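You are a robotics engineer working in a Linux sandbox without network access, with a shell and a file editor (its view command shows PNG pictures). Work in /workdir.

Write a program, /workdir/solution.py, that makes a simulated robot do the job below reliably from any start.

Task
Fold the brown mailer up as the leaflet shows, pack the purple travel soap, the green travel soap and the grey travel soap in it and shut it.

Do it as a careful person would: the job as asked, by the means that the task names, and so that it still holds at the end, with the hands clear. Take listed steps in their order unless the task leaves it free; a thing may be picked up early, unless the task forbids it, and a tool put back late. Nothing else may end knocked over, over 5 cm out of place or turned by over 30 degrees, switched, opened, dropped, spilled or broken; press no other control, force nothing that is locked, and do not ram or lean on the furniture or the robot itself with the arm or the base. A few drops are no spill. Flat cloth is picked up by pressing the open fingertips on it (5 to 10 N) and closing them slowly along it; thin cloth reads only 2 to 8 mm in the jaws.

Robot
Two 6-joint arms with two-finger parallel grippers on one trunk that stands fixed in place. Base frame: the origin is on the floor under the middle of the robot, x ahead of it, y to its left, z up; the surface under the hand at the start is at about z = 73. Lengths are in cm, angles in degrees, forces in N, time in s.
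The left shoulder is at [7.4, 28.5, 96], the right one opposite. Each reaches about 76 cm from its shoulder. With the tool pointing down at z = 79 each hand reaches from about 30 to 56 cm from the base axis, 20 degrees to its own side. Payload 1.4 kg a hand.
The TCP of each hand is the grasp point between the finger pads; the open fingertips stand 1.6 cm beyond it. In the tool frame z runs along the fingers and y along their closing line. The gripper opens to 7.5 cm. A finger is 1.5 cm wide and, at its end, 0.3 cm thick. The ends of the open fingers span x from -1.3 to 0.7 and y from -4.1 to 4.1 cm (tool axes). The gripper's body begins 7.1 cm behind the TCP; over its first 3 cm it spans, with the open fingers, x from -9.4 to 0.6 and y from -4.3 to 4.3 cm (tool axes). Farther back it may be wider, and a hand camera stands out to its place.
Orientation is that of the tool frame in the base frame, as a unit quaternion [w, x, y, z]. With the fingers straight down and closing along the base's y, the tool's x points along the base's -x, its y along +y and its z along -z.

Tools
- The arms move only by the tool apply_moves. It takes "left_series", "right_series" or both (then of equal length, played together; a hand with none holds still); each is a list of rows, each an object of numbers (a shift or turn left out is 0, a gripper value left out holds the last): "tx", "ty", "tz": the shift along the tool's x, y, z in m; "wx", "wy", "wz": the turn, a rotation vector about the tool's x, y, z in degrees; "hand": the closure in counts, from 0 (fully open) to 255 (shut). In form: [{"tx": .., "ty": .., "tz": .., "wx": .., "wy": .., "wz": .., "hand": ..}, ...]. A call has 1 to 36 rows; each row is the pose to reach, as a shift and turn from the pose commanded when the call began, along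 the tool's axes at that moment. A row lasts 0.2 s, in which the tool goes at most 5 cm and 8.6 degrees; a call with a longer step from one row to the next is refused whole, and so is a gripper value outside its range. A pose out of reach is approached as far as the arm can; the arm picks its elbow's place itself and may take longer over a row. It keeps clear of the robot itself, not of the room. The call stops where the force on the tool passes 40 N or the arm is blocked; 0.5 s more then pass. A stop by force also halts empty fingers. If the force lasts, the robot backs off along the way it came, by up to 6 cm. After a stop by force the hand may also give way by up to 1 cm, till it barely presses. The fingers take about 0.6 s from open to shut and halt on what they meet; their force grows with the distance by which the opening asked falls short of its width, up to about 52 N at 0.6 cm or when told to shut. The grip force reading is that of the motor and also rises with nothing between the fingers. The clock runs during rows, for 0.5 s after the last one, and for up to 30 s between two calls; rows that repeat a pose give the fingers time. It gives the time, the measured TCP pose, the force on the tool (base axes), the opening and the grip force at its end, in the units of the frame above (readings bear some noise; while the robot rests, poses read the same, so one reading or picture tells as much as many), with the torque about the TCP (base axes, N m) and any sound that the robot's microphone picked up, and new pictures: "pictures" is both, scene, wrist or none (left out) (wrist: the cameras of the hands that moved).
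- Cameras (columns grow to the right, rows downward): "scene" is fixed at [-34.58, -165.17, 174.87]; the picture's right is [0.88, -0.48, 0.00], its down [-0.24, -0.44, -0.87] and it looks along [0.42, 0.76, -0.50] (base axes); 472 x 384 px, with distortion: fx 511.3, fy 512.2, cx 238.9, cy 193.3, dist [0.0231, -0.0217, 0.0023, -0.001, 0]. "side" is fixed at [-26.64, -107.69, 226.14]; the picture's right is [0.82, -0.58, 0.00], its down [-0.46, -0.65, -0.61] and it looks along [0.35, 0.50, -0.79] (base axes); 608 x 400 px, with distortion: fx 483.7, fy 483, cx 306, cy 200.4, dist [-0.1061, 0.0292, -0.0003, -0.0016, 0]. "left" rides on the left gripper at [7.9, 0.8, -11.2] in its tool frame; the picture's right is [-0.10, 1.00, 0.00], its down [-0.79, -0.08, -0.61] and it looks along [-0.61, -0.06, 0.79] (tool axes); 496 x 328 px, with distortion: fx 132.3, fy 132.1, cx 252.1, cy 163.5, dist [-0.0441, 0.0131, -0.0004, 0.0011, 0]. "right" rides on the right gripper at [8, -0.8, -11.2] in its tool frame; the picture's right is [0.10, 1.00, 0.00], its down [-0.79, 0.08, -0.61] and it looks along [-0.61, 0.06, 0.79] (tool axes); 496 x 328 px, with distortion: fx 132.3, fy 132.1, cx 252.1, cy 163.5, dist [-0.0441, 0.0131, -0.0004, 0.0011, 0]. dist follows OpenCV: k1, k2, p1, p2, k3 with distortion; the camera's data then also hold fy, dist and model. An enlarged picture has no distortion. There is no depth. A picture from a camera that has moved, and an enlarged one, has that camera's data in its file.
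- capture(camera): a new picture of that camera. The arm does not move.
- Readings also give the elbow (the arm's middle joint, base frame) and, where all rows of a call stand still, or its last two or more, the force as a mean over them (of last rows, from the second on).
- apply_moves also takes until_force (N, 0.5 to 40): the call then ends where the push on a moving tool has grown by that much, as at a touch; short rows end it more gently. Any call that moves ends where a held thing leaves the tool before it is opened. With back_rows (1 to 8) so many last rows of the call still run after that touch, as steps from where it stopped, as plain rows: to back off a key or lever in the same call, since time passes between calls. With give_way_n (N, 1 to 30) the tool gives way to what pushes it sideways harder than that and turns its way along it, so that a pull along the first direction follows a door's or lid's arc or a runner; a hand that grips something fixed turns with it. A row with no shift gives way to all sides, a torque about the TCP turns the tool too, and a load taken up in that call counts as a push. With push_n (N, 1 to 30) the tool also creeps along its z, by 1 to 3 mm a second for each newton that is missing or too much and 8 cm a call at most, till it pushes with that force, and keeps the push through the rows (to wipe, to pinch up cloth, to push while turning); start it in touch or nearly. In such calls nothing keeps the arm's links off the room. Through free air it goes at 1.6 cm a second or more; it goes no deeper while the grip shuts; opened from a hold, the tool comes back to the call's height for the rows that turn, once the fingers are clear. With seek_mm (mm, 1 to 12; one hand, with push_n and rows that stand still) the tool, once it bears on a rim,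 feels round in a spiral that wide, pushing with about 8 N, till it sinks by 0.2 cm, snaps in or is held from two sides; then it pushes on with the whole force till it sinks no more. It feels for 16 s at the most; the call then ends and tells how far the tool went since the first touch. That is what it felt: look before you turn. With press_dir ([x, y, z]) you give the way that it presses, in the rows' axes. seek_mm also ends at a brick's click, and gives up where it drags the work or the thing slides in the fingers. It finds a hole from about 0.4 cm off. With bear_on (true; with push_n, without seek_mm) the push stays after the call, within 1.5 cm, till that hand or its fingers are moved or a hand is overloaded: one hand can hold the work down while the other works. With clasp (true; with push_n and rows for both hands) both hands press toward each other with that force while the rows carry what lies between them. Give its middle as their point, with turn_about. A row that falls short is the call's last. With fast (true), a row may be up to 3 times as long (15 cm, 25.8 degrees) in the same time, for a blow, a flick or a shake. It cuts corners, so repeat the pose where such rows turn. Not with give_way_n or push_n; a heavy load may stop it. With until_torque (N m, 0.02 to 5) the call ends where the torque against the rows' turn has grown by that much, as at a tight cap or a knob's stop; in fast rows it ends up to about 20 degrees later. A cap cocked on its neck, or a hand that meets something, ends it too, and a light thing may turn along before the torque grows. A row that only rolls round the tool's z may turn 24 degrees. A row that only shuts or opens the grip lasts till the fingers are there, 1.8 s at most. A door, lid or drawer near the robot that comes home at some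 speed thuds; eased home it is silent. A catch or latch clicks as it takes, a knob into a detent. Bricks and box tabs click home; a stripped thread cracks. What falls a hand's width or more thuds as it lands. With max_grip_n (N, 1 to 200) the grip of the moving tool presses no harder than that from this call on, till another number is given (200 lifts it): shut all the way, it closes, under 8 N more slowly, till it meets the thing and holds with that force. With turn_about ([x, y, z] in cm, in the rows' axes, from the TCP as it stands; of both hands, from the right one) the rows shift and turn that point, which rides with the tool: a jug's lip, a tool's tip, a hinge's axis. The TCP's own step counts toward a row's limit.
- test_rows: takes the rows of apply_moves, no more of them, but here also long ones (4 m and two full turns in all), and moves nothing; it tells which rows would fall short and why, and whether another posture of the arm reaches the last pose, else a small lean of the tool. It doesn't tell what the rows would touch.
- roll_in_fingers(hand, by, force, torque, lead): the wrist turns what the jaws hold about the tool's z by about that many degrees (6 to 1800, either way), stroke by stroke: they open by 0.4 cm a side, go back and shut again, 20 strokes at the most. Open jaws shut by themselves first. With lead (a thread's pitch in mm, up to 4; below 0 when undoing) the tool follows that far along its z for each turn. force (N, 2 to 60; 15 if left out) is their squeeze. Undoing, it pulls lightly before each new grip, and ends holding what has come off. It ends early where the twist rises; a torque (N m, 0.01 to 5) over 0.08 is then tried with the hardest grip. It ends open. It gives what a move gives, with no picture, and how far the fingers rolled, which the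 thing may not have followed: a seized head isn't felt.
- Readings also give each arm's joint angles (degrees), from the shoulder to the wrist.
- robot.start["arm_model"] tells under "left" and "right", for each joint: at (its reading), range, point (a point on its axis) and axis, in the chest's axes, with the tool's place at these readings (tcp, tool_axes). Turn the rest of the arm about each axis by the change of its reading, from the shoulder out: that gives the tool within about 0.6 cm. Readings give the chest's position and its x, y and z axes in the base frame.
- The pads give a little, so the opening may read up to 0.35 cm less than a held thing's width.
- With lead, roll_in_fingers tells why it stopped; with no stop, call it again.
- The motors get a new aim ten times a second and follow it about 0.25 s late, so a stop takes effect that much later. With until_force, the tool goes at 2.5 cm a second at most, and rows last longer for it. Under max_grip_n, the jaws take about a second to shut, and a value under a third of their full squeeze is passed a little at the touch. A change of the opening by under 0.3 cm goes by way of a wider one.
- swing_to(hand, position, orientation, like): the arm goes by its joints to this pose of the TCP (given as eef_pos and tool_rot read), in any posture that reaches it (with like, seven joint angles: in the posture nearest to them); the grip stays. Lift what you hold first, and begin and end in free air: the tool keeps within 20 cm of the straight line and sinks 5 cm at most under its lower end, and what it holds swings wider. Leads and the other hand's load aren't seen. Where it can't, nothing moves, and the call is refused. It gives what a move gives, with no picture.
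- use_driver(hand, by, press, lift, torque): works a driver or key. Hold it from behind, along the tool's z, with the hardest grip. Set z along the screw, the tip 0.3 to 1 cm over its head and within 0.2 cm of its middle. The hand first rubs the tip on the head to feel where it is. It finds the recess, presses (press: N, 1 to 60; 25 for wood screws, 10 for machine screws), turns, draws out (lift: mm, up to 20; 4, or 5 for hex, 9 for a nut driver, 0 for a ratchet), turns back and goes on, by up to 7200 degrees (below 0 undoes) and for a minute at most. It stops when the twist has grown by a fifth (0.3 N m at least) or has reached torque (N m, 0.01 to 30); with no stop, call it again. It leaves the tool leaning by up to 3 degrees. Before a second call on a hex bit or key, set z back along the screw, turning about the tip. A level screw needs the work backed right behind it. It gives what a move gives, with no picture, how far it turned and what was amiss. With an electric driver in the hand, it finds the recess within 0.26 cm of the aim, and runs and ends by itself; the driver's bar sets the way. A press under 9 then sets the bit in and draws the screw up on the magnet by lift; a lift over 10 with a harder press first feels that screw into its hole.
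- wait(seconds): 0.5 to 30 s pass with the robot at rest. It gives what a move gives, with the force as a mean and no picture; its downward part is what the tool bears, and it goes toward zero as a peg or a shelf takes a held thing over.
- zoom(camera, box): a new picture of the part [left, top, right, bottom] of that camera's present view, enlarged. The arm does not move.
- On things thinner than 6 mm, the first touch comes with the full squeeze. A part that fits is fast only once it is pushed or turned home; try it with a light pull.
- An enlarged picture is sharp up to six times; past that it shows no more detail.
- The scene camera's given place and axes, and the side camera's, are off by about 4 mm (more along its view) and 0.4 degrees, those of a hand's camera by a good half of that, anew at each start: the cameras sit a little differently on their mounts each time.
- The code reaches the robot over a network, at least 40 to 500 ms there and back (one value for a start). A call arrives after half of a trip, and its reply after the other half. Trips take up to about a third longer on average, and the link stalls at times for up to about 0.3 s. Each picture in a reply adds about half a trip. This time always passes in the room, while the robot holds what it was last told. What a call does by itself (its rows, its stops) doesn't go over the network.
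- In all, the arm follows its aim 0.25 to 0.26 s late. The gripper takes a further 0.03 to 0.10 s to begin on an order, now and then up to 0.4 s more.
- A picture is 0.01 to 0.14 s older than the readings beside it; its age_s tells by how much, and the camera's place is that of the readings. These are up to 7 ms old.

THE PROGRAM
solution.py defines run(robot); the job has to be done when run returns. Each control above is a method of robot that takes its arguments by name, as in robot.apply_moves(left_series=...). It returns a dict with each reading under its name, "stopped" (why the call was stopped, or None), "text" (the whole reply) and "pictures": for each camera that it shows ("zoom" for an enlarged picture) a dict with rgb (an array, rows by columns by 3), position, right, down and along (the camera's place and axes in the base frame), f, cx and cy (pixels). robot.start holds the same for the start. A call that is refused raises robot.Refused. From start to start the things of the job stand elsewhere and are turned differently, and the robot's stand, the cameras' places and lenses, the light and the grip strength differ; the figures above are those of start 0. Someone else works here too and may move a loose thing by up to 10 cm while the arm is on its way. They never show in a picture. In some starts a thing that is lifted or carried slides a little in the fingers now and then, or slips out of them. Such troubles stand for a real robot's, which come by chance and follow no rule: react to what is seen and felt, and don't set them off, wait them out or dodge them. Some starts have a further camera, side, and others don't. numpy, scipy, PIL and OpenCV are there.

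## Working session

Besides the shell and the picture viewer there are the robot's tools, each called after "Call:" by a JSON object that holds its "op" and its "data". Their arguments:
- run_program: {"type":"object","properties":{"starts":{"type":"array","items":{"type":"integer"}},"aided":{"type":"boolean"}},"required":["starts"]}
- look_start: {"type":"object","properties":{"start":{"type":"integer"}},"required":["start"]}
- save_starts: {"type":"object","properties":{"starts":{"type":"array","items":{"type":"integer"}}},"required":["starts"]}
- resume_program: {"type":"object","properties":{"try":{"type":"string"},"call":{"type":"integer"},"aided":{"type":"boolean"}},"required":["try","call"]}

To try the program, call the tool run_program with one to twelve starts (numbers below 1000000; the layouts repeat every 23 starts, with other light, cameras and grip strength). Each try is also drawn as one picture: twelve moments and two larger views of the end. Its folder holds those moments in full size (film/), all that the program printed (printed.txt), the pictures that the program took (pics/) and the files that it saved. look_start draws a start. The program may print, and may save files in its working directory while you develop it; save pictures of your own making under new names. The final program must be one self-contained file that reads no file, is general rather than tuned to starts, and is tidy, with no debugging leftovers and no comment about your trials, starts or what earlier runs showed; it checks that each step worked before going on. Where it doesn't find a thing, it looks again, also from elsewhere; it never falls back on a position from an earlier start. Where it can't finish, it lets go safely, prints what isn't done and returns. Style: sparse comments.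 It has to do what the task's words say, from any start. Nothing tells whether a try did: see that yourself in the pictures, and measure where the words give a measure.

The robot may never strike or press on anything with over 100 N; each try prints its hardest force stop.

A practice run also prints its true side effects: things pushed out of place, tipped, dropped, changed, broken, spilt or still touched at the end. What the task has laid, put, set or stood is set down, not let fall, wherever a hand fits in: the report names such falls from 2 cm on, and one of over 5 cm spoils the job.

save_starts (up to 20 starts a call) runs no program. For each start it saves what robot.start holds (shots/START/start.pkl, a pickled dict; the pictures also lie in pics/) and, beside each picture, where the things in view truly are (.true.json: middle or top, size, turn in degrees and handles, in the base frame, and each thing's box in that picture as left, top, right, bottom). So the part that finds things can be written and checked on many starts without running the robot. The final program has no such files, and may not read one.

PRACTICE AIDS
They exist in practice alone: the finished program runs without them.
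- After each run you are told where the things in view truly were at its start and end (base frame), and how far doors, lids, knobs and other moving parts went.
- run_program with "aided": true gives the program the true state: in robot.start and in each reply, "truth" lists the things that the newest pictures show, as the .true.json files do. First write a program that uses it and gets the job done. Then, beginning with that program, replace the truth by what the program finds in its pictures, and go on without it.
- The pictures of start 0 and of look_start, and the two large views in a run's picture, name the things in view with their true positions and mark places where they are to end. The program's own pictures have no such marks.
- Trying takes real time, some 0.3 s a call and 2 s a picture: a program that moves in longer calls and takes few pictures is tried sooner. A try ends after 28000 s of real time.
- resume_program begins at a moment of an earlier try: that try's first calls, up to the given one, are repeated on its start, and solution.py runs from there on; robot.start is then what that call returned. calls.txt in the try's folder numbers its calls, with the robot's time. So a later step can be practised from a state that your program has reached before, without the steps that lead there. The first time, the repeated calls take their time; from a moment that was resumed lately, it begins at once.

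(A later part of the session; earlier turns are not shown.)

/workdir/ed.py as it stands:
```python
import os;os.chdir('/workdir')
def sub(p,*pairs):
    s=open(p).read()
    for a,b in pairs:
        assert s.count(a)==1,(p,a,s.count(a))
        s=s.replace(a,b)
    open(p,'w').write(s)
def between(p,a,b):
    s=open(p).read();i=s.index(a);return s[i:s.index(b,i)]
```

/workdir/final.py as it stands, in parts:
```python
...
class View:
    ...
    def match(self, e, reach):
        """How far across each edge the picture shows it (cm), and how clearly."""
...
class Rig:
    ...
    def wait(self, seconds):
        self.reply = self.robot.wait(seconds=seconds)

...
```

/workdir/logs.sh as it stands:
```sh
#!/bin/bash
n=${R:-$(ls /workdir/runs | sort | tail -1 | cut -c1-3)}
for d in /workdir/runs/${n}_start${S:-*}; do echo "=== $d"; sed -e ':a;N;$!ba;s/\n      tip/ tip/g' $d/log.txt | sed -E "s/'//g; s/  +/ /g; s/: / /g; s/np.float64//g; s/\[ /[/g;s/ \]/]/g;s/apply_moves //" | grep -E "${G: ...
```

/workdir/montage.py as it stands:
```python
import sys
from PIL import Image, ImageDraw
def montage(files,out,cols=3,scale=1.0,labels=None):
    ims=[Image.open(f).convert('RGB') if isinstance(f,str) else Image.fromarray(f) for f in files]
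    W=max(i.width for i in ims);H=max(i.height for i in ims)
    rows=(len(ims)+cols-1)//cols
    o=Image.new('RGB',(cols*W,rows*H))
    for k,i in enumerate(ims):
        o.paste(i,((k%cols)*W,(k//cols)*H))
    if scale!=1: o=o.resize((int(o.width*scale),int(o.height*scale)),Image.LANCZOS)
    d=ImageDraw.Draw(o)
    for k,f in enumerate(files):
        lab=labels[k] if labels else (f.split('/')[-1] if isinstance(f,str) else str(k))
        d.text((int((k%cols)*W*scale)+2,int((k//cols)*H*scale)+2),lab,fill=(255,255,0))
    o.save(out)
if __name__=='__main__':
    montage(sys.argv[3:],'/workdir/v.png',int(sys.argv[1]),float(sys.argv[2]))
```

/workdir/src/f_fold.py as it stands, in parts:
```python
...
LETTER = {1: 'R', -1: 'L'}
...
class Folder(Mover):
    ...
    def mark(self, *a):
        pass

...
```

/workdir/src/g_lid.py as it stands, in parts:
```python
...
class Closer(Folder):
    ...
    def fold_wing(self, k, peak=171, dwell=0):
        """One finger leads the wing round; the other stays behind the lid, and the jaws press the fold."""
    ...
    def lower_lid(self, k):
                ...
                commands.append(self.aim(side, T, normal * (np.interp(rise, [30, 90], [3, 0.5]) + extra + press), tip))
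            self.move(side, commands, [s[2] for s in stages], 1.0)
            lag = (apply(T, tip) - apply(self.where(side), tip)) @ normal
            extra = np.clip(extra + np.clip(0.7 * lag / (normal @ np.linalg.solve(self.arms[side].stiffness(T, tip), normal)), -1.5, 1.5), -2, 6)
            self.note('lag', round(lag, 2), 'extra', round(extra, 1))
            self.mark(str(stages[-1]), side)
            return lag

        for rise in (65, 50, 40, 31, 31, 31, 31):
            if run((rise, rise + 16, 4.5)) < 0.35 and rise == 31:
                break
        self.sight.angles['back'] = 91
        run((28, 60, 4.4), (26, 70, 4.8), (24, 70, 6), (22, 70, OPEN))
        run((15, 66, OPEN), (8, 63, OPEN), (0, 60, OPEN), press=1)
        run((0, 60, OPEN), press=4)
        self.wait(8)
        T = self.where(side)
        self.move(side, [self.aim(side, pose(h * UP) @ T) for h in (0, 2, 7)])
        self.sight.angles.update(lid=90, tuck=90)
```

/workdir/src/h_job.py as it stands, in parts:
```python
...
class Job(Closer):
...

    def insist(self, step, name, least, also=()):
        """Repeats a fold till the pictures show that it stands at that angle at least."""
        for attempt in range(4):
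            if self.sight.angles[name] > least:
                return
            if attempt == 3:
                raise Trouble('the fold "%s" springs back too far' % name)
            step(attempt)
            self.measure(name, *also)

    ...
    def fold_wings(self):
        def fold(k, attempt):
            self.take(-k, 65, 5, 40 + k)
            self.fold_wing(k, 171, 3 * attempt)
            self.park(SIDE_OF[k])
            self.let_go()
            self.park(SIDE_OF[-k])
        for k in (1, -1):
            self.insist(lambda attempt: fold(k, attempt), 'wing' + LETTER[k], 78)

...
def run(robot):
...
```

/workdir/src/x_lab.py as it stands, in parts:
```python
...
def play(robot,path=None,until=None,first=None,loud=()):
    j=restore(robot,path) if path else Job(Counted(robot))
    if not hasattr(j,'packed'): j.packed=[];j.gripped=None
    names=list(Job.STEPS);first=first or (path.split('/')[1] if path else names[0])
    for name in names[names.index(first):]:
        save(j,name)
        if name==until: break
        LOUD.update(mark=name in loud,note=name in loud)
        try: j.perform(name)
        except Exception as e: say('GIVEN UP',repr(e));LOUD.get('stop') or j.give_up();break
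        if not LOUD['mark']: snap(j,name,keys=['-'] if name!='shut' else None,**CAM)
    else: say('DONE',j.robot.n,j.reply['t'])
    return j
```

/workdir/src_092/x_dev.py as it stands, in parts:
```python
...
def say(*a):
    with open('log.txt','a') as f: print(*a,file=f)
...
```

View /workdir/runs/099_start3/film.png

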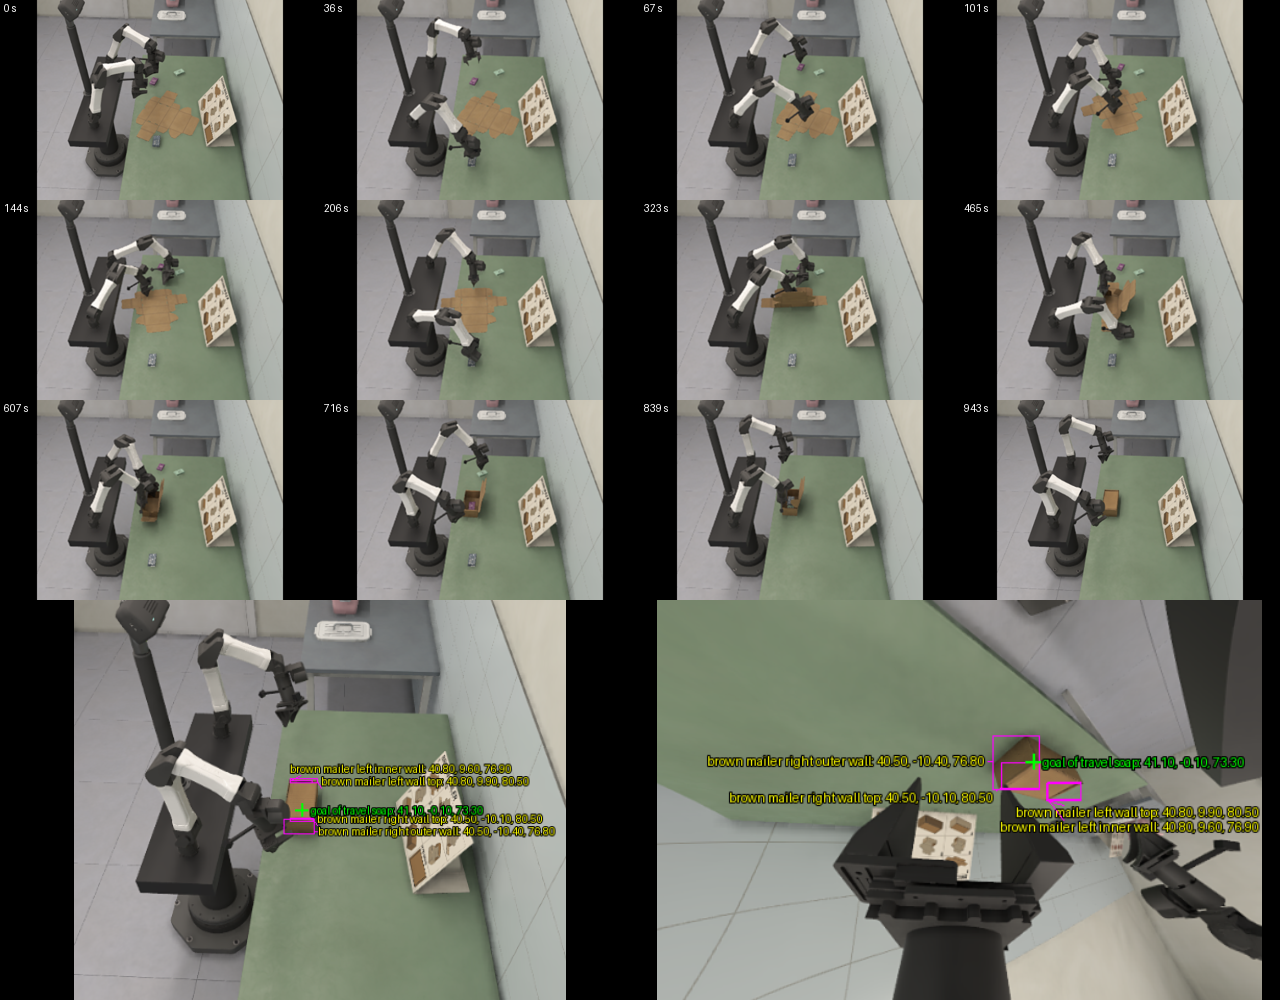

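```bash
cd /workdir; G='look|^#' N=100 C=170 ./logs.sh | grep look | tail -42; ls runs/099_start3; ls runs/099_start3/pics | wc -l
```

```text
 look 35 [47.2 -7.6] -113 true ([47.1, -7.4], -113.0) 0.96 front 0/0 back 0/0
 look 42 [43.3 2.5] -158 true ([43.1, 2.7], -158.0) 0.95 front 0/0 back 0/0
 look 47 [43.3 2.5] -158 true ([43.1, 2.7], -158.0) 0.94 front 0/0 back 0/0
 look 56 [43.3 4.9] -170 true ([43.2, 5.1], -170.0) 0.94 front 0/0 back 0/0
 look 68 [43.1 4.9] -170 true ([43.2, 5.1], -170.0) 0.90 front 0/0 back 0/0
 look 96 [42.9 4.2] -174 true ([42.8, 4.5], -174.0) 0.83 front 29/29 back 1/0
 look 130 [43. 4.3] -174 true ([42.9, 4.8], -174.0) 0.67 front 23/22 back 81/79
 look 150 [42.9 4.4] -174 true ([42.9, 4.8], -174.0) 0.65 front 58/59 back 79/79
 look 174 [43. 4.2] -174 true ([42.9, 4.8], -174.0) 0.79 front 86/86 back 80/79 ear_fR -10/-10 ear_fL -8/?
 look 184 [39.7 0.3] -90 true ([39.5, 0.7], -90.0) 0.85 front 92/92 back 78/78
 look 193 [40.3 -0.1] -89 true ([40.1, 0.2], -89.0) 0.85 front 91/91 back 77/76 ear_fL 83/92
 look 202 [40.4 -0.2] -90 true ([40.2, 0.2], -90.0) 0.85 front 91/91 back 65/64 ear_fL 83/92 ear_bL 85/84
 look 208 [40.4 -0.2] -90 true ([40.2, 0.2], -90.0) 0.88 front 87/86 back 66/64 ear_fL 83/92
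 look 218 [40.4 0.3] -91 true ([40.3, 0.3], -91.0) 0.90 front 91/90 back 65/64 ear_fL 83/92
 look 228 [40.9 0.7] -90 true ([40.7, 1.0], -90.0) 0.84 front 90/90 back 66/65 ear_fR 87/92 ear_fL 83/92
 look 237 [40.9 0.7] -90 true ([40.7, 1.0], -90.0) 0.82 front 90/90 back 63/62 ear_fR 87/92 ear_bR 85/81 ear_fL 83/92
 look 248 [40.9 1.2] -90 true ([40.7, 1.4], -90.0) 0.77 front 83/82 back 64/62 outerR 42/41 ear_fR 87/92 ear_fL 83/92
 look 254 [40.1 1.5] -88 true ([39.9, 1.7], -89.0) 0.79 front 80/79 back 65/? ear_fR 87/92 ear_fL 83/92
 look 264 [40.6 0.1] -89 true ([40.4, 0.4], -89.0) 0.79 front 89/90 back 66/64 ear_fR 87/92 ear_fL 83/92
 look 275 [40.8 -0.9] -91 true ([40.6, -0.6], -91.0) 0.78 front 82/82 back 65/64 ear_fR 87/92 outerL 41/40 ear_fL 83/92
 look 280 [40.5 -0.9] -91 true ([40.3, -0.6], -91.0) 0.79 front 82/81 back 66/64 ear_fR 87/92 ear_fL 83/92
 look 289 [41. -1.] -91 true ([40.8, -0.6], -91.0) 0.73 front 82/81 back 89/87 ear_fR 87/92 ear_bR 85/90
 look 303 [41.2 -1.4] -92 true ([41.0, -1.0], -92.0) 0.77 front 83/? back 89/? ear_fR 87/92
 look 317 [41.2 -1.4] -91 true ([41.1, -1.0], -92.0) 0.80 front 89/89 back 89/88 ear_fR 87/92
 look 339 [41.5 -0.9] -92 true ([41.2, -0.7], -92.0) 0.88 front 88/89 back 89/87 outerR 89/? outerL 90/90
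 look 393 [41.6 -1.] -92 true ([41.4, -0.8], -92.0) 0.92 front 88/? back 87/?
 look 403 [41. 0.2] -92 true ([40.9, 0.3], -92.0) 0.85 front 89/90 back 86/85
 look 416 [41.2 0.7] -90 true ([40.9, 0.9], -90.0) 0.92 front 89/? back 87/? wingR 86/86
 look 425 [39.5 -0.2] -89 true ([39.6, 0.0], -89.0) 0.79 front 89/90 back 86/86
 look 438 [39.6 -0.8] -91 true ([39.3, -0.5], -91.0) 0.90 front 89/? back 87/? wingL 89/88
 look 450 [40.9 -0.3] -91 true ([40.7, -0.1], -91.0) 0.88 front 89/89 back 87/86 tuck 49/48
 look 476 [40.6 -0.3] -91 true ([40.7, -0.1], -91.0) 0.88 front 89/? back 91/? lid 85/? tuck 88/?
calls.txt
ears_left.pkl
ears_right.pkl
film
film.png
fold_tuck.pkl
fold_wings.pkl
forces.txt
lay_out.pkl
lock_sides.pkl
log.txt
looks
outer_left.pkl
outer_right.pkl
pack_soaps.pkl
pics
printed.txt
raise_back.pkl
raise_front.pkl
shut.pkl
snaps
solution.py
start_front.pkl
survey.pkl
284
```

Call:
{"op": "run_program", "data": {"starts": [46], "aided": true}}

```text
start 46: the program ran to its end; ended at 830 s after 472 calls; force stops 1, the hardest at 40 N; side effects: none; picture: runs/100_start46/film.png
truly, at the start (base frame, cm): brown mailer middle [37.0, -14.1, 73.1], turned -120.0 degrees; travel soap middle [26.4, 22.5, 73.9], turned 124.0 degrees; brown mailer inside top [37.3, -14.3, 73.3], turned -120.0 degrees; travel soap middle [52.2, 17.6, 73.9], turned -81.0 degrees; travel soap middle [30.6, -50.7, 73.9], turned 1.0 degrees; brown mailer right outer wall middle [29.9, -26.1, 73.1], turned to -0.0 degrees (shut 90.0, open 0.0); brown mailer right wall top middle [27.9, -29.6, 73.1], turned to 0.0 degrees (shut 90.0, open 0.0); brown mailer left front ear middle [35.5, 1.1, 73.1], turned to -0.0 degrees (shut 90.0, open 0.0); brown mailer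 right back ear middle [38.4, -29.2, 73.1], turned to 0.0 degrees (shut 90.0, open 0.0); brown mailer right front ear middle [23.0, -20.3, 73.1], turned to -0.0 degrees (shut 90.0, open 0.0); brown mailer right inner wall middle [25.9, -33.0, 73.1], turned to 0.0 degrees (shut 90.0, open 0.0); brown mailer back wall middle [44.8, -18.6, 73.1], turned to -0.0 degrees (shut 90.0, open 0.0); brown mailer front wall middle [29.2, -9.5, 73.1], turned to -0.0 degrees (shut 90.0, open 0.0); brown mailer right lid wing middle [46.4, -33.3, 73.1], turned to 0.0 degrees (shut 90.0, open 0.0); brown mailer left outer wall middle [44.0, -2.0, 73.1], turned to -0.0 degrees (shut 90.0, open 0.0); brown mailer left wall top middle [46.0, 1.5, 73.1], turned to 0.0 degrees (shut 90.0, open 0.0)
truly, at the end (base frame, cm): brown mailer middle [39.2, 0.4, 73.1], turned -91.0 degrees; travel soap middle [38.6, -0.7, 74.2], turned 88.0 degrees; brown mailer inside top [39.6, 0.4, 73.3], turned -91.0 degrees; travel soap middle [38.3, -0.1, 76.0], turned -91.0 degrees; travel soap middle [38.9, 0.3, 77.8], turned 88.0 degrees; brown mailer left wall top middle [39.4, 10.4, 80.4], turned to 90.6 degrees (shut 90.0, open 0.0); brown mailer right wall top middle [39.0, -9.6, 80.4], turned to 91.2 degrees (shut 90.0, open 0.0); brown mailer left front ear middle [36.3, 10.5, 76.7], turned to 89.6 degrees (shut 90.0, open 0.0); brown mailer left outer wall middle [39.4, 10.8, 76.8], turned to 89.6 degrees (shut 90.0, open 0.0); brown mailer right outer wall middle [39.0, -9.9, 76.8], turned to 89.6 degrees (shut 90.0, open 0.0); brown mailer left lid wing middle [39.5, 9.6, 77.8], turned to 89.1 degrees (shut 90.0, open 0.0); brown mailer right lid wing middle [39.1, -8.8, 77.8], turned to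 89.1 degrees (shut 90.0, open 0.0); brown mailer left inner wall middle [39.4, 10.0, 76.9], turned to 88.8 degrees (shut 90.0, open 0.0); brown mailer right inner wall middle [39.0, -9.2, 76.8], turned to 88.2 degrees (shut 90.0, open 0.0); brown mailer left back ear middle [42.4, 10.4, 76.6], turned to 89.5 degrees (shut 90.0, open 0.0); brown mailer right back ear middle [42.0, -9.7, 76.6], turned to 89.5 degrees (shut 90.0, open 0.0)
truly, parts that move: brown mailer right outer wall turns from 90 (shut) to 0 (open) degrees: -0 at the start, -0 to 90.3 on the way, 89.6 at the end; brown mailer right wall top turns from 90 (shut) to 0 (open) degrees: 0 at the start, -0.1 to 93.6 on the way, 91.2 at the end; brown mailer left front ear turns from 90 (shut) to 0 (open) degrees: -0 at the start, -22 to 164 on the way, 89.6 at the end; brown mailer right back ear turns from 90 (shut) to 0 (open) degrees: 0 at the start, -14.9 to 130.8 on the way, 89.5 at the end; brown mailer right front ear turns from 90 (shut) to 0 (open) degrees: -0 at the start, -22 to 152.4 on the way, 89.5 at the end; brown mailer right inner wall turns from 90 (shut) to 0 (open) degrees: 0 at the start, 0 to 105.9 on the way, 88.2 at the end; brown mailer back wall turns from 90 (shut) to 0 (open) degrees: -0 at the start, -0.6 to 142.4 on the way, 90.9 at the end; brown mailer front wall turns from 90 (shut) to 0 (open) degrees: -0 at the start, -0 to 144.6 on the way, 87.8 at the end
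```

```bash
cd /workdir; cat > digest.sh <<'EOF'
#!/bin/bash
n=${R:-$(ls /workdir/runs | sort | tail -1 | cut -c1-3)}
for d in /workdir/runs/${n}_start${S:-*}; do python3 - $d <<'PY'
import sys,re,os
d=sys.argv[1];print('===',d);out=''
for l in open(d+'/log.txt').read().replace('\n      tip',' tip').split('\n'):
    l=re.sub(' +',' ',l.replace("'",'').replace(': ',' ')).strip()
    if l.startswith('== next'): p=l.split();out+='\n%s@%s:'%(p[2],p[3])
    elif l.startswith('look'):
        m=re.match(r'look (\d+) \[ ?(\S+) (\S+) ?\] (\S+) true (.*?) (\d\.\d\d) (.*)',l)
        a=re.findall(r'(\w+) (-?\d+)/(\S+)',m[7]);t=re.findall(r'-?[\d.]+',m[5])
        e=' E%.1f'%(((float(t[0])-float(m[2]))**2+(float(t[1])-float(m[3]))**2)**.5) if t else ''
        out+=' [%s%s %s %s]'%(m[6],e if e>' E0.6' else '',m[4],' '.join('%s%s%s'%({'front':'f','back':'b'}.get(k,k),v,'/'+w if w!='?' and abs(int(v)-int(w))>3 else '') for k,v,w in a if not(k.startswith('ear_f') and 'ears' not in out.split('\n')[-1][:4]) and (abs(int(v))>2)))
    elif l.startswith('soap'): p=l.split();out+=' %s(%s)'%(p[2],p[4])
    elif l.startswith('!'):
        if 'click' in l and 'stopped' not in l: out+=' click%d'%l.count('click')
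        elif 'left the tool' in l: out+=' lost@'+l.split()[1]
        else: out+='\n   '+l[:200]+'\n'
    elif l.startswith(('TROUBLE','GIVEN','DONE')): out+='\n   '+l[:260]+'\n'
    elif l.startswith('#') and ' tip ' in l: out+=' {%s}'%' '.join(k[0]+v for k,v in re.findall(r'(tuck|lid) (\d+)',l))
print(out);print(open(d+'/printed.txt').read()[-600:])
PY
done
EOF
chmod +x digest.sh; ./digest.sh
```

```text
=== /workdir/runs/100_start46

survey@0:
lay_out@11: purple(0.3) purple(0.4) green(1.0) green(0.5) [0.94 E1.0 -121 ] [0.94 E1.1 -161 ] [0.95 E1.1 -161 ] [0.92 E1.1 -171 ]
start_front@56: [0.86 E1.2 -171 ] [0.81 E1.3 -171 f38]
raise_back@92: [0.58 E1.4 -170 f31 b81]
raise_front@126: [0.61 E1.5 -170 f55 b80] [0.74 E1.4 -170 f85 b80]
ears_left@170: [0.86 E1.5 -91 f88 b78] [0.87 E1.5 -91 f88 b79 ear_fL87/94] [0.84 E1.6 -90 f88 b67 ear_fL87/94 ear_bL81] [0.88 E1.5 -90 f85 b67 ear_fL87/94]
ears_right@204: [0.89 E1.2 -91 f88 b66 ear_fL87/94] [0.87 E1.3 -91 f88 b66 ear_fR84 ear_fL87/94] [0.84 E1.5 -90 f89 b66 ear_bR75 ear_fL87/94]
outer_right@233: [0.61 E1.4 -88 f82 b66 outerR41] [0.62 E1.5 -88 f84/80 b67]
outer_left@250: [0.64 E1.6 -89 f88 b69] [0.72 E1.5 -90 f82 b69 outerL38] [0.75 E1.5 -90 f82 b69]
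lock_sides@276: [0.78 E1.5 -90 f82 b89 ear_bR75/90] [0.80 E1.6 -88 f82 b87 topL80/69 innerL100/110]
   ! 304 apply_moves heard click, click | stopped in row 1 (left hand) the force on the tool passed its limit at 40 N (the readings are from after the stop); the commanded pose is now the measured one
 [0.81 E1.5 -88 f90 b86] click2 [0.92 E1.6 -88 f87 b87 outerR89 outerL90]
pack_soaps@334: purple(0.5) green(0.9) grey(0.3) lost@368 grey(0.4) [0.94 E1.6 -88 f88 b86]
fold_wings@390: [0.88 E1.3 -91 f88 b85] [0.93 E1.6 -89 f88 b86 wingR84] [0.90 E1.4 -89 f89 b85] [0.93 E1.6 -91 f88 b86 wingL89]
fold_tuck@435: [0.91 E1.4 -92 f89 b86 tuck46]
shut@447: {t125 l2} {t123 l17} {t131 l22} {t141 l24} {t127 l58} {t106 l64} {t88 l92} {t88 l92} [0.89 E1.5 -92 f87 b91 lid86 tuck87 wingR84/89]
   DONE 472 829.5
```

```bash
cd /workdir; sed -n '/next shut/,$p' runs/100_start46/log.txt | sed -E "s/'//g; s/  +/ /g; s/: / /g" | cut -c1-200; tail -3 runs/099_start3/log.txt | cut -c1-200; grep -E '^(30[2-6]) ' runs/100_start46/forces.txt | cut -c1-220; python3 montage.py 4 0.7 $(ls runs/100_start46/snaps/*.png | tail -8)
```

```text
== next shut 447 t 783.9
# 451 squeezed ([40.9, 0.3], -91.0, 0) {tuck 125, lid 2, wingR 84, wingL 86, back 86, topR 90, topL 91, ear_bR 89, innerR 89, front 88, outerR 90}
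 tip [ 0.24 4.39 15.3 ] F [-0.4 1. -3.2] w 4.52
 lag -0.05 extra -0.0
# 453 (65, 81, 4.5) ([40.8, 0.3], -91.0, 0) {tuck 123, lid 17, wingR 84, wingL 86, topR 90, back 91, front 88, topL 91, innerR 89, outerR 90, ear_bR 90}
 tip [ 0.05 0.56 13.93] F [-0.5 -0.9 -1.9] w 4.55
 lag 1.31 extra 0.8
# 455 (50, 66, 4.5) ([40.8, 0.3], -91.0, 0) {tuck 131, lid 22, wingR 85, wingL 86, topR 90, back 91, front 88, topL 91, innerR 89, outerR 90, ear_fR 90}
 tip [-0.07 0.19 13.08] F [-1.3 -1.2 -3.8] w 4.52
 lag 2.77 extra 2.3
# 457 (40, 56, 4.5) ([40.7, 0.3], -91.0, 1) {tuck 141, lid 24, wingR 85, wingL 86, topR 92, back 91, front 88, topL 91, innerR 88, outerR 90, ear_bR 90}
 tip [-0.18 0.31 13.04] F [-2.1 -1.7 -6.4] w 4.55
 lag -0.94 extra 1.7
# 459 (31, 47, 4.5) ([39.9, 0.7], -91.0, 0) {tuck 127, lid 58, front 88, wingR 89, topR 91, back 91, wingL 89, innerR 88, ear_fR 90, topL 91, outerR 90}
 tip [-0.47 -2.91 9.27] F [ 0.3 0. -5. ] w 4.52
 lag -0.36 extra 1.4
# 461 (22, 70, 7.5) ([39.3, 0.4], -91.0, 0) {tuck 106, lid 64, front 88, wingR 89, topR 91, ear_fR 90, back 91, innerR 88, wingL 89, outerR 90, topL 91}
 tip [ 0.08 -5.09 8.73] F [ 0.1 -1.9 -4. ] w 7.51
 lag -0.19 extra 1.3
# 463 (0, 60, 7.5) ([39.2, 0.4], -91.0, 0) {tuck 88, front 88, lid 92, ear_fR 90, wingR 89, topR 91, innerR 88, back 91, outerR 90, wingL 89, ear_fL 90}
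 tip [ 0.26 -5.65 5.58] F [-2. 2.1 -9. ] w 7.48
 lag -0.26 extra 1.0
# 465 (0, 60, 7.5) ([39.2, 0.4], -91.0, 0) {tuck 88, front 88, lid 92, ear_fR 90, wingR 89, topR 91, innerR 88, back 91, outerR 90, wingL 89, ear_fL 90}
 tip [ 0.41 -5.6 5.49] F [ -1.8 1.1 -11.6] w 7.51
 look 469 [40.6 0. ] -92 true ([39.2, 0.4], -91.0) 0.89 front 87/? back 91/? lid 86/? tuck 87/? wingR 84/89
DONE 472 829.5
      tip [ 0.23 -5.62  5.5 ] F [-1.6  1.2 -9.5] w 7.47
  look 476 [40.6 -0.3] -91 true ([40.7, -0.1], -91.0) 0.88 front 89/? back 91/? lid 85/? tuck 88/?
DONE 479 941.6
302 wait 534.1 ('l', [-1.2, -0.3, 8.3], 1.04, 4.9, [34, 36, 0, 117, -1, 108, 30]) ('r', [-0.3, -0.4, 0.2], 0.23, 52.2, [34, 32, 0, 108, 34, 75, -58])
303 apply_moves 536.8 ('l', [-0.6, 5.4, 27.8], 1.13, 8.3, [34, 37, 0, 117, 0, 110, 31]) ('r', [-0.9, -1.1, -0.1], 0.23, 52.1, [34, 32, 0, 108, 34, 75, -58])
304 apply_moves 537.6 ('l', [-0.3, -0.5, 0.8], 1.42, 0.2, [34, 37, 0, 116, -2, 110, 32]) ('r', [-0.1, 0.3, 1.1], 0.23, 52.1, [34, 32, 0, 108, 34, 75, -58])
305 apply_moves 540.7 ('l', [1.4, 1.3, 26.4], 1.42, 0.3, [35, 38, 0, 117, -1, 111, 32]) ('r', [-0.6, -1.3, 0.6], 0.23, 52.1, [34, 32, 0, 108, 34, 75, -58])
306 apply_moves 543.3 ('l', [0.5, 0.1, 8.0], 1.42, 0.1, [35, 37, 0, 116, -1, 111, 33]) ('r', [-0.8, -1.2, 1.0], 0.23, 52.0, [34, 32, 0, 107, 34, 75, -58])
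```

View /workdir/v.png

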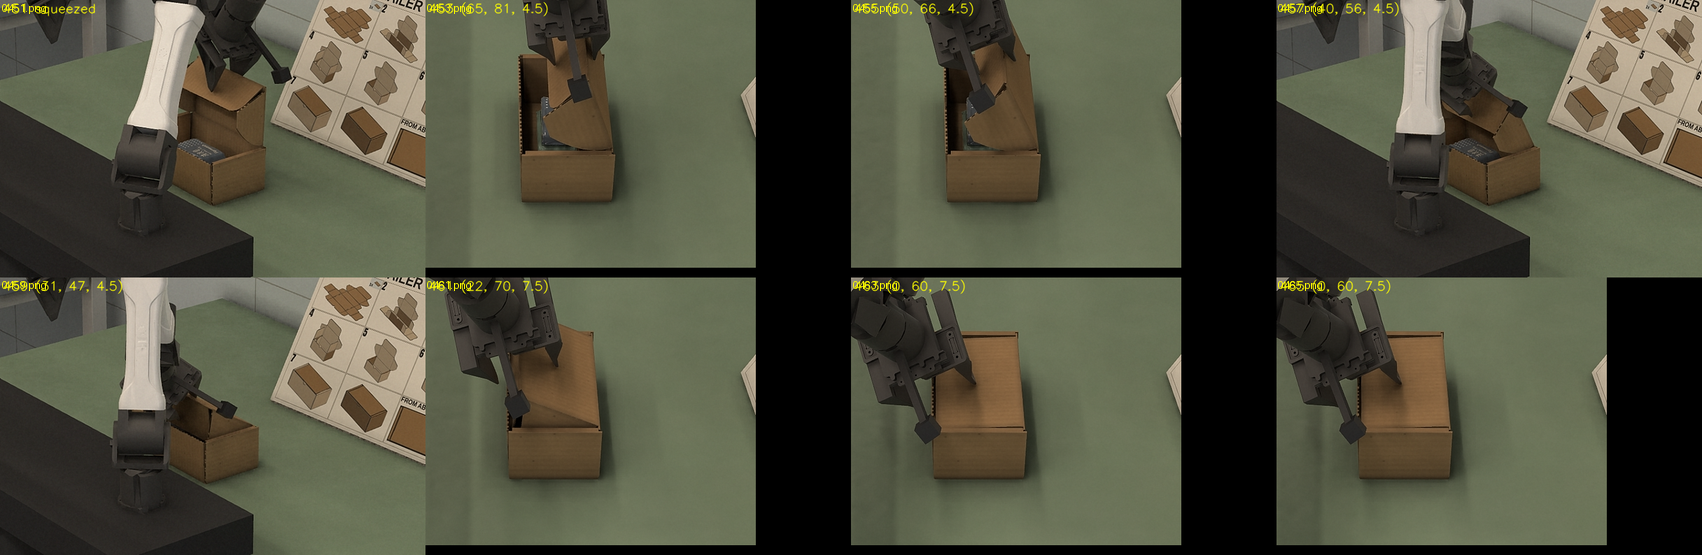

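```bash
cd /workdir; python3 - <<'EOF'
from ed import *
sub('src/g_lid.py',
("""        for rise in (65, 50, 40, 31, 31, 31, 31):
            if run((rise, rise + 16, 4.5)) < 0.35 and rise == 31:
                break
""","""        for rise, slack in ((65, 1), (50, 1), (40, 1), (31, 0.35)):
            for _ in range(4):
                if run((rise, rise + 16, 4.5)) < slack:
                    break
"""),("self.wait(8)","self.wait(15)"))
sub('src/h_job.py',
("""    def insist(self, step, name, least, also=()):
        \"\"\"Repeats a fold till the pictures show that it stands at that angle at least.\"\"\"
        for attempt in range(4):
            if self.sight.angles[name] > least:
""","""    def insist(self, step, name, least, also=(), wish=0):
        \"\"\"Repeats a fold till the pictures show that it stands at that angle at least; for the wish, only once.\"\"\"
        for attempt in range(4):
            if self.sight.angles[name] > max(least, wish * (attempt < 2)):
"""),
("self.fold_wing(k, 171, 3 * attempt)","self.fold_wing(k, 171, (0.5 * (k > 0), 1, 5)[attempt])"),
("'wing' + LETTER[k], 78)","'wing' + LETTER[k], 78, wish=84.5)"))
sub('src/x_lab.py',("    else: say('DONE'","    else: LOUD['mark']=True;j.mark('end');say('DONE'"))
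EOF
```

```text
(no output)
```

Call:
{"op": "run_program", "data": {"starts": [35,29], "aided": true}}

```text
start 35: the program ran to its end; ended at 815 s after 463 calls; force stops 0; side effects: none; picture: runs/101_start35/film.png
truly, at the start (base frame, cm): brown mailer middle [31.4, -3.3, 73.1], turned -85.0 degrees; travel soap middle [35.5, 29.4, 73.9], turned -77.0 degrees; brown mailer inside top [31.8, -3.3, 73.3], turned -85.0 degrees; travel soap middle [56.3, 36.0, 73.9], turned -108.0 degrees; travel soap middle [31.0, -41.8, 73.9], turned 31.0 degrees; brown mailer right outer wall middle [32.6, -17.3, 73.1], turned to -0.0 degrees (shut 90.0, open 0.0); brown mailer right front ear middle [23.6, -16.4, 73.1], turned to -0.0 degrees (shut 90.0, open 0.0); brown mailer right wall top middle [32.9, -21.2, 73.1], turned to 0.0 degrees (shut 90.0, open 0.0); brown mailer right back ear middle [41.3, -14.9, 73.1], turned to 0.0 degrees (shut 90.0, open 0.0); brown mailer right inner wall middle [33.3, -25.1, 73.1], turned to 0.0 degrees (shut 90.0, open 0.0); brown mailer front wall middle [22.4, -4.1, 73.1], turned to -0.0 degrees (shut 90.0, open 0.0); brown mailer left inner wall middle [29.6, 18.5, 73.1], turned to 0.0 degrees (shut 90.0, open 0.0); brown mailer left wall top middle [29.9, 14.6, 73.1], turned to 0.0 degrees (shut 90.0, open 0.0); brown mailer left outer wall middle [30.2, 10.6, 73.1], turned to -0.0 degrees (shut 90.0, open 0.0); brown mailer back wall middle [40.4, -2.5, 73.1], turned to -0.0 degrees (shut 90.0, open 0.0); brown mailer left front ear middle [21.5, 8.3, 73.1], turned to -0.0 degrees (shut 90.0, open 0.0)
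truly, at the end (base frame, cm): brown mailer middle [42.8, -0.4, 73.1], turned -92.0 degrees; travel soap middle [42.4, -0.5, 74.2], turned 87.0 degrees; brown mailer inside top [43.2, -0.4, 73.3], turned -92.0 degrees; travel soap middle [42.0, -0.7, 76.0], turned 88.0 degrees; travel soap middle [42.2, -0.2, 77.8], turned 87.0 degrees; brown mailer right wall top middle [42.5, -10.4, 80.4], turned to 91.2 degrees (shut 90.0, open 0.0); brown mailer left wall top middle [43.1, 9.6, 80.5], turned to 89.0 degrees (shut 90.0, open 0.0); brown mailer right front ear middle [39.5, -10.3, 76.7], turned to 89.5 degrees (shut 90.0, open 0.0); brown mailer left front ear middle [40.1, 9.7, 76.7], turned to 89.5 degrees (shut 90.0, open 0.0); brown mailer right outer wall middle [42.5, -10.8, 76.8], turned to 89.6 degrees (shut 90.0, open 0.0); brown mailer right inner wall middle [42.5, -10.0, 76.8], turned to 88.2 degrees (shut 90.0, open 0.0); brown mailer right lid wing middle [42.8, -9.6, 77.5], turned to 90.5 degrees (shut 90.0, open 0.0); brown mailer left outer wall middle [43.1, 9.9, 76.8], turned to 89.6 degrees (shut 90.0, open 0.0); brown mailer left inner wall middle [43.1, 9.2, 76.9], turned to 90.4 degrees (shut 90.0, open 0.0); brown mailer left lid wing middle [43.3, 8.8, 77.5], turned to 89.2 degrees (shut 90.0, open 0.0); brown mailer right back ear middle [45.5, -10.5, 76.6], turned to 89.5 degrees (shut 90.0, open 0.0)
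truly, parts that move: brown mailer right outer wall turns from 90 (shut) to 0 (open) degrees: -0 at the start, -0 to 90.3 on the way, 89.6 at the end; brown mailer right front ear turns from 90 (shut) to 0 (open) degrees: -0 at the start, -18.9 to 156.5 on the way, 89.5 at the end; brown mailer right wall top turns from 90 (shut) to 0 (open) degrees: 0 at the start, -0.1 to 99.1 on the way, 91.2 at the end; brown mailer right back ear turns from 90 (shut) to 0 (open) degrees: 0 at the start, -11.3 to 152.9 on the way, 89.5 at the end; brown mailer right inner wall turns from 90 (shut) to 0 (open) degrees: 0 at the start, -0.1 to 107.5 on the way, 88.2 at the end; brown mailer front wall turns from 90 (shut) to 0 (open) degrees: -0 at the start, -0 to 143.4 on the way, 89.2 at the end; brown mailer left inner wall turns from 90 (shut) to 0 (open) degrees: 0 at the start, -0.1 to 110.3 on the way, 90.4 at the end; brown mailer left wall top turns from 90 (shut) to 0 (open) degrees: 0 at the start, 0 to 90.5 on the way, 89 at the end

start 29: the program ran to its end; ended at 966 s after 505 calls; force stops 0; side effects: none; picture: runs/101_start29/film.png
truly, at the start (base frame, cm): brown mailer middle [31.8, -6.9, 73.1], turned -60.0 degrees; travel soap middle [32.8, 30.8, 73.9], turned -119.0 degrees; brown mailer inside top [32.2, -6.7, 73.3], turned -60.0 degrees; travel soap middle [57.7, 23.6, 73.9], turned 84.0 degrees; travel soap middle [32.2, -39.4, 73.9], turned -110.0 degrees; brown mailer right outer wall middle [38.8, -19.1, 73.1], turned to -0.0 degrees (shut 90.0, open 0.0); brown mailer right front ear middle [30.3, -22.1, 73.1], turned to -0.0 degrees (shut 90.0, open 0.0); brown mailer right wall top middle [40.8, -22.5, 73.1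], turned to 0.0 degrees (shut 90.0, open 0.0); brown mailer right inner wall middle [42.7, -26.0, 73.1], turned to 0.0 degrees (shut 90.0, open 0.0); brown mailer right back ear middle [45.7, -13.3, 73.1], turned to 0.0 degrees (shut 90.0, open 0.0); brown mailer front wall middle [24.0, -11.4, 73.1], turned to -0.0 degrees (shut 90.0, open 0.0); brown mailer back wall middle [39.7, -2.4, 73.1], turned to -0.0 degrees (shut 90.0, open 0.0); brown mailer left back ear middle [33.4, 8.2, 73.1], turned to 0.0 degrees (shut 90.0, open 0.0); brown mailer left wall top middle [22.9, 8.7, 73.1], turned to 0.0 degrees (shut 90.0, open 0.0); brown mailer left inner wall middle [21.0, 12.1, 73.1], turned to 0.0 degrees (shut 90.0, open 0.0); brown mailer left outer wall middle [24.9, 5.2, 73.1], turned to -0.0 degrees (shut 90.0, open 0.0)
truly, at the end (base frame, cm): brown mailer middle [41.9, -0.4, 73.1], turned -87.0 degrees; travel soap middle [41.9, -0.6, 74.2], turned 93.0 degrees; brown mailer inside top [42.3, -0.4, 73.3], turned -87.0 degrees; travel soap middle [42.0, -0.4, 76.0], turned -87.0 degrees; brown mailer right wall top middle [42.3, -10.4, 80.5], turned to 90.2 degrees (shut 90.0, open 0.0); brown mailer right front ear middle [39.2, -10.5, 76.7], turned to 89.5 degrees (shut 90.0, open 0.0); brown mailer left wall top middle [41.4, 9.6, 80.5], turned to 88.0 degrees (shut 90.0, open 0.0); brown mailer right outer wall middle [42.3, -10.7, 76.8], turned to 89.6 degrees (shut 90.0, open 0.0); brown mailer right lid wing middle [42.5, -9.6, 77.5], turned to 89.2 degrees (shut 90.0, open 0.0); brown mailer right inner wall middle [42.3, -10.0, 76.9], turned to 89.2 degrees (shut 90.0, open 0.0); brown mailer left front ear middle [38.3, 9.5, 76.7], turned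 to 89.5 degrees (shut 90.0, open 0.0); brown mailer left outer wall middle [41.4, 10.0, 76.8], turned to 89.6 degrees (shut 90.0, open 0.0); brown mailer right back ear middle [45.3, -10.3, 76.6], turned to 89.5 degrees (shut 90.0, open 0.0); brown mailer left inner wall middle [41.4, 9.2, 76.9], turned to 91.5 degrees (shut 90.0, open 0.0); brown mailer left lid wing middle [41.7, 8.8, 77.5], turned to 89.2 degrees (shut 90.0, open 0.0); brown mailer left back ear middle [44.3, 9.7, 76.6], turned to 89.5 degrees (shut 90.0, open 0.0)
truly, parts that move: brown mailer right outer wall turns from 90 (shut) to 0 (open) degrees: -0 at the start, -0 to 90.3 on the way, 89.6 at the end; brown mailer right front ear turns from 90 (shut) to 0 (open) degrees: -0 at the start, -11.2 to 147.8 on the way, 89.5 at the end; brown mailer right wall top turns from 90 (shut) to 0 (open) degrees: 0 at the start, 0 to 99.2 on the way, 90.2 at the end; brown mailer right inner wall turns from 90 (shut) to 0 (open) degrees: 0 at the start, -0.1 to 107.5 on the way, 89.2 at the end; brown mailer right back ear turns from 90 (shut) to 0 (open) degrees: 0 at the start, -8.6 to 141.8 on the way, 89.5 at the end; brown mailer front wall turns from 90 (shut) to 0 (open) degrees: -0 at the start, -0 to 140.5 on the way, 88.3 at the end; brown mailer back wall turns from 90 (shut) to 0 (open) degrees: -0 at the start, -0.6 to 139.3 on the way, 90.9 at the end; brown mailer left back ear turns from 90 (shut) to 0 (open) degrees: 0 at the start, -8.6 to 141.5 on the way, 89.5 at the end
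```

```bash
cd /workdir; ./digest.sh
```

```text
=== /workdir/runs/101_start29

survey@0:
lay_out@10: grey(0.8) grey(0.6) purple(0.2) purple(0.4) green(0.5) green(0.5) [0.89 E1.1 -61 ] [0.92 E1.3 -112 ] [0.92 E1.2 -112 ] [0.93 E1.2 -167 ]
start_front@66: [0.92 E0.9 -167 ] [0.84 E1.1 -166 ] [0.93 E0.9 -167 ] [0.71 E1.1 -166 f39]
raise_back@125: [0.76 E1.1 -165 f29 b79]
raise_front@159: [0.76 E1.0 -165 f55 b78] [0.89 E1.0 -165 f83 b78]
ears_left@200: [0.89 E1.0 -91 f90 b76] [0.89 E0.9 -90 f90 b76 ear_fL90] [0.90 E0.9 -90 f90 b66 ear_bL82] [0.91 E0.9 -90 f84 b66]
ears_right@234: [0.89 E0.9 -90 f91 b65] [0.90 E1.0 -90 f90 b66 ear_fR85] [0.91 E0.9 -89 f90 b66 ear_bR81]
outer_right@263: [0.86 E0.9 -88 f83 b66 outerR41] [0.85 E0.9 -88 f79 b67]
outer_left@280: [0.92 E0.9 -89 f90 b67] [0.86 E1.1 -90 f83 b67 outerL40] [0.87 E1.0 -91 f78 b68]
lock_sides@306: [0.83 E1.0 -93 f79 b88 ear_bR81/88] [0.85 E0.9 -90 f75 b87 topL80/59 innerL100/120] click2 [0.88 E1.1 -88 f89 b88] click2 [0.91 E1.0 -88 f87 b89 outerR89 outerL90]
pack_soaps@363: purple(0.5) green(0.5) green(0.5) green(0.5) green(0.1) grey(0.7) [0.91 E1.0 -88 f88 b88]
fold_wings@418: [0.85 E0.9 -91 f89 b87]
   ! 436 apply_moves left hand out of reach, approached as far as the arm can row 1 (row 1 the arm cant take that pose from this posture; short by 0.0 cm and 3.0 degrees)
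 [0.90 E0.9 -89 f88 b88 wingR89] [0.83 E1.1 -89 f88 b87]
   ! 460 apply_moves right hand out of reach, approached as far as the arm can row 1 (row 1 the arm cant take that pose from this posture; short by 0.0 cm and 4.0 degrees)
 [0.91 E1.0 -90 f88 b88 wingL85]
fold_tuck@467: [0.91 E1.1 -88 f88 b88 tuck44]
shut@479: {t124 l2} {t125 l16} {t125 l32} {t123 l47} {t116 l66} {t106 l66} {t88 l92} {t88 l92} [0.88 E1.1 -88 f88 b91 lid86 tuck87]
   DONE 505 963.8


=== /workdir/runs/101_start35

survey@0:
lay_out@11: grey(0.4) grey(0.2) purple(0.3) purple(0.4) [0.93 -85 ] [0.94 E0.7 -133 ] [0.92 E0.7 -133 ] [0.93 -166 ]
start_front@57: [0.93 -166 ] [0.68 E0.7 -166 f36]
raise_back@93: [0.74 -165 f28 b80]
raise_front@127: [0.76 E0.7 -165 f56 b79] [0.90 -166 f85 b80]
ears_left@169: [0.91 -91 f91 b78] [0.90 -90 f91 b77 ear_fL87/94] [0.88 -90 f91 b66 ear_fL87/94 ear_bL86] [0.91 -89 f85 b67 ear_fL87/94]
ears_right@203: [0.91 -90 f91 b66 ear_fL87/94] [0.90 -90 f91 b67 ear_fR84/90 ear_fL87/94] [0.88 -90 f91 b65 ear_fR84/90 ear_bR89 ear_fL87/94]
outer_right@232: [0.84 -89 f83 b65 outerR41] [0.84 -89 f79 b66]
outer_left@249: [0.90 -90 f91 b67] [0.86 -91 f83 b67 outerL40] [0.87 -91 f82 b68]
lock_sides@275: [0.83 -93 f82 b88] [0.88 -90 f78 b88 topL80/71 innerL100/109] click2 [0.90 -89 f90 b87] click2 [0.89 -88 f87 b88 outerR89 outerL90]
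pack_soaps@332: purple(0.3) green(0.2) grey(0.3) [0.92 -88 f88 b88]
fold_wings@379: [0.87 -91 f88 b87] [0.91 -90 f88 b89 wingR91] [0.84 -89 f90 b89] [0.90 -91 f88 b90 wingL87]
fold_tuck@425: [0.93 -92 f89 b93/89 lid-15/-9 tuck44]
shut@437: {t114 l5} {t122 l19} {t120 l37} {t116 l53} {t115 l62} {t105 l69} {t88 l92} {t88 l92} [0.90 -92 f88 b91 lid85 tuck87]
   DONE 463 812.6
```

```bash
cd /workdir; for d in runs/101_start*; do stat -c '%y %n' $d/survey.pkl $d/shut.pkl $d/log.txt $d/film.png; ls -la --time-style=full-iso $d/pics | sed -n '4p;$p'; done; nproc; ls runs/101_start29/snaps | tr '\n' ' '; python3 montage.py 4 0.8 $(ls runs/101_start29/snaps/*.png | tail -12 | head -3)  $(ls runs/101_start29/snaps/*.png | tail -1); grep -A1 ' end' runs/101*/log.txt
```

```text
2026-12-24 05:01:10.265712875 +0000 runs/101_start29/survey.pkl
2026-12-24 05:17:59.038521495 +0000 runs/101_start29/shut.pkl
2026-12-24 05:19:06.395729153 +0000 runs/101_start29/log.txt
1970-01-01 00:00:00.000000000 +0000 runs/101_start29/film.png
-rw-r--r-- 1 agent agent    274 1970-01-01 00:00:00.000000000 +0000 000_left.json
-rw-r--r-- 1 agent agent 210111 1970-01-01 00:00:00.000000000 +0000 558_zoom.png
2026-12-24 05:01:13.323156201 +0000 runs/101_start35/survey.pkl
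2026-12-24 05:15:59.775193590 +0000 runs/101_start35/shut.pkl
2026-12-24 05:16:55.782513871 +0000 runs/101_start35/log.txt
1970-01-01 00:00:00.000000000 +0000 runs/101_start35/film.png
-rw-r--r-- 1 agent agent    276 1970-01-01 00:00:00.000000000 +0000 000_left.json
-rw-r--r-- 1 agent agent 204387 1970-01-01 00:00:00.000000000 +0000 513_zoom.png
2
0010.png 0066.png 0125.png 0159.png 0200.png 0234.png 0263.png 0280.png 0306.png 0363.png 0418.png 0467.png 0479.png 0483.png 0485.png 0487.png 0489.png 0491.png 0493.png 0495.png 0497.png 0505.png runs/101_start29/log.txt:# 505 end ([41.9, -0.4], -87.0, 0) {'topR': 90, 'ear_fR': 90, 'topL': 88, 'outerR': 90, 'wingR': 89, 'innerR': 89, 'ear_fL': 90, 'outerL': 90, 'ear_bR': 90, 'innerL': 92, 'wingL': 89}
runs/101_start29/log.txt-DONE 505 963.8
--
runs/101_start35/log.txt:# 463 end ([42.8, -0.4], -92.0, 0) {'topR': 91, 'topL': 89, 'ear_fR': 90, 'ear_fL': 90, 'outerR': 90, 'innerR': 88, 'wingR': 90, 'outerL': 90, 'innerL': 90, 'wingL': 89, 'ear_bR': 90}
runs/101_start35/log.txt-DONE 463 812.6
```

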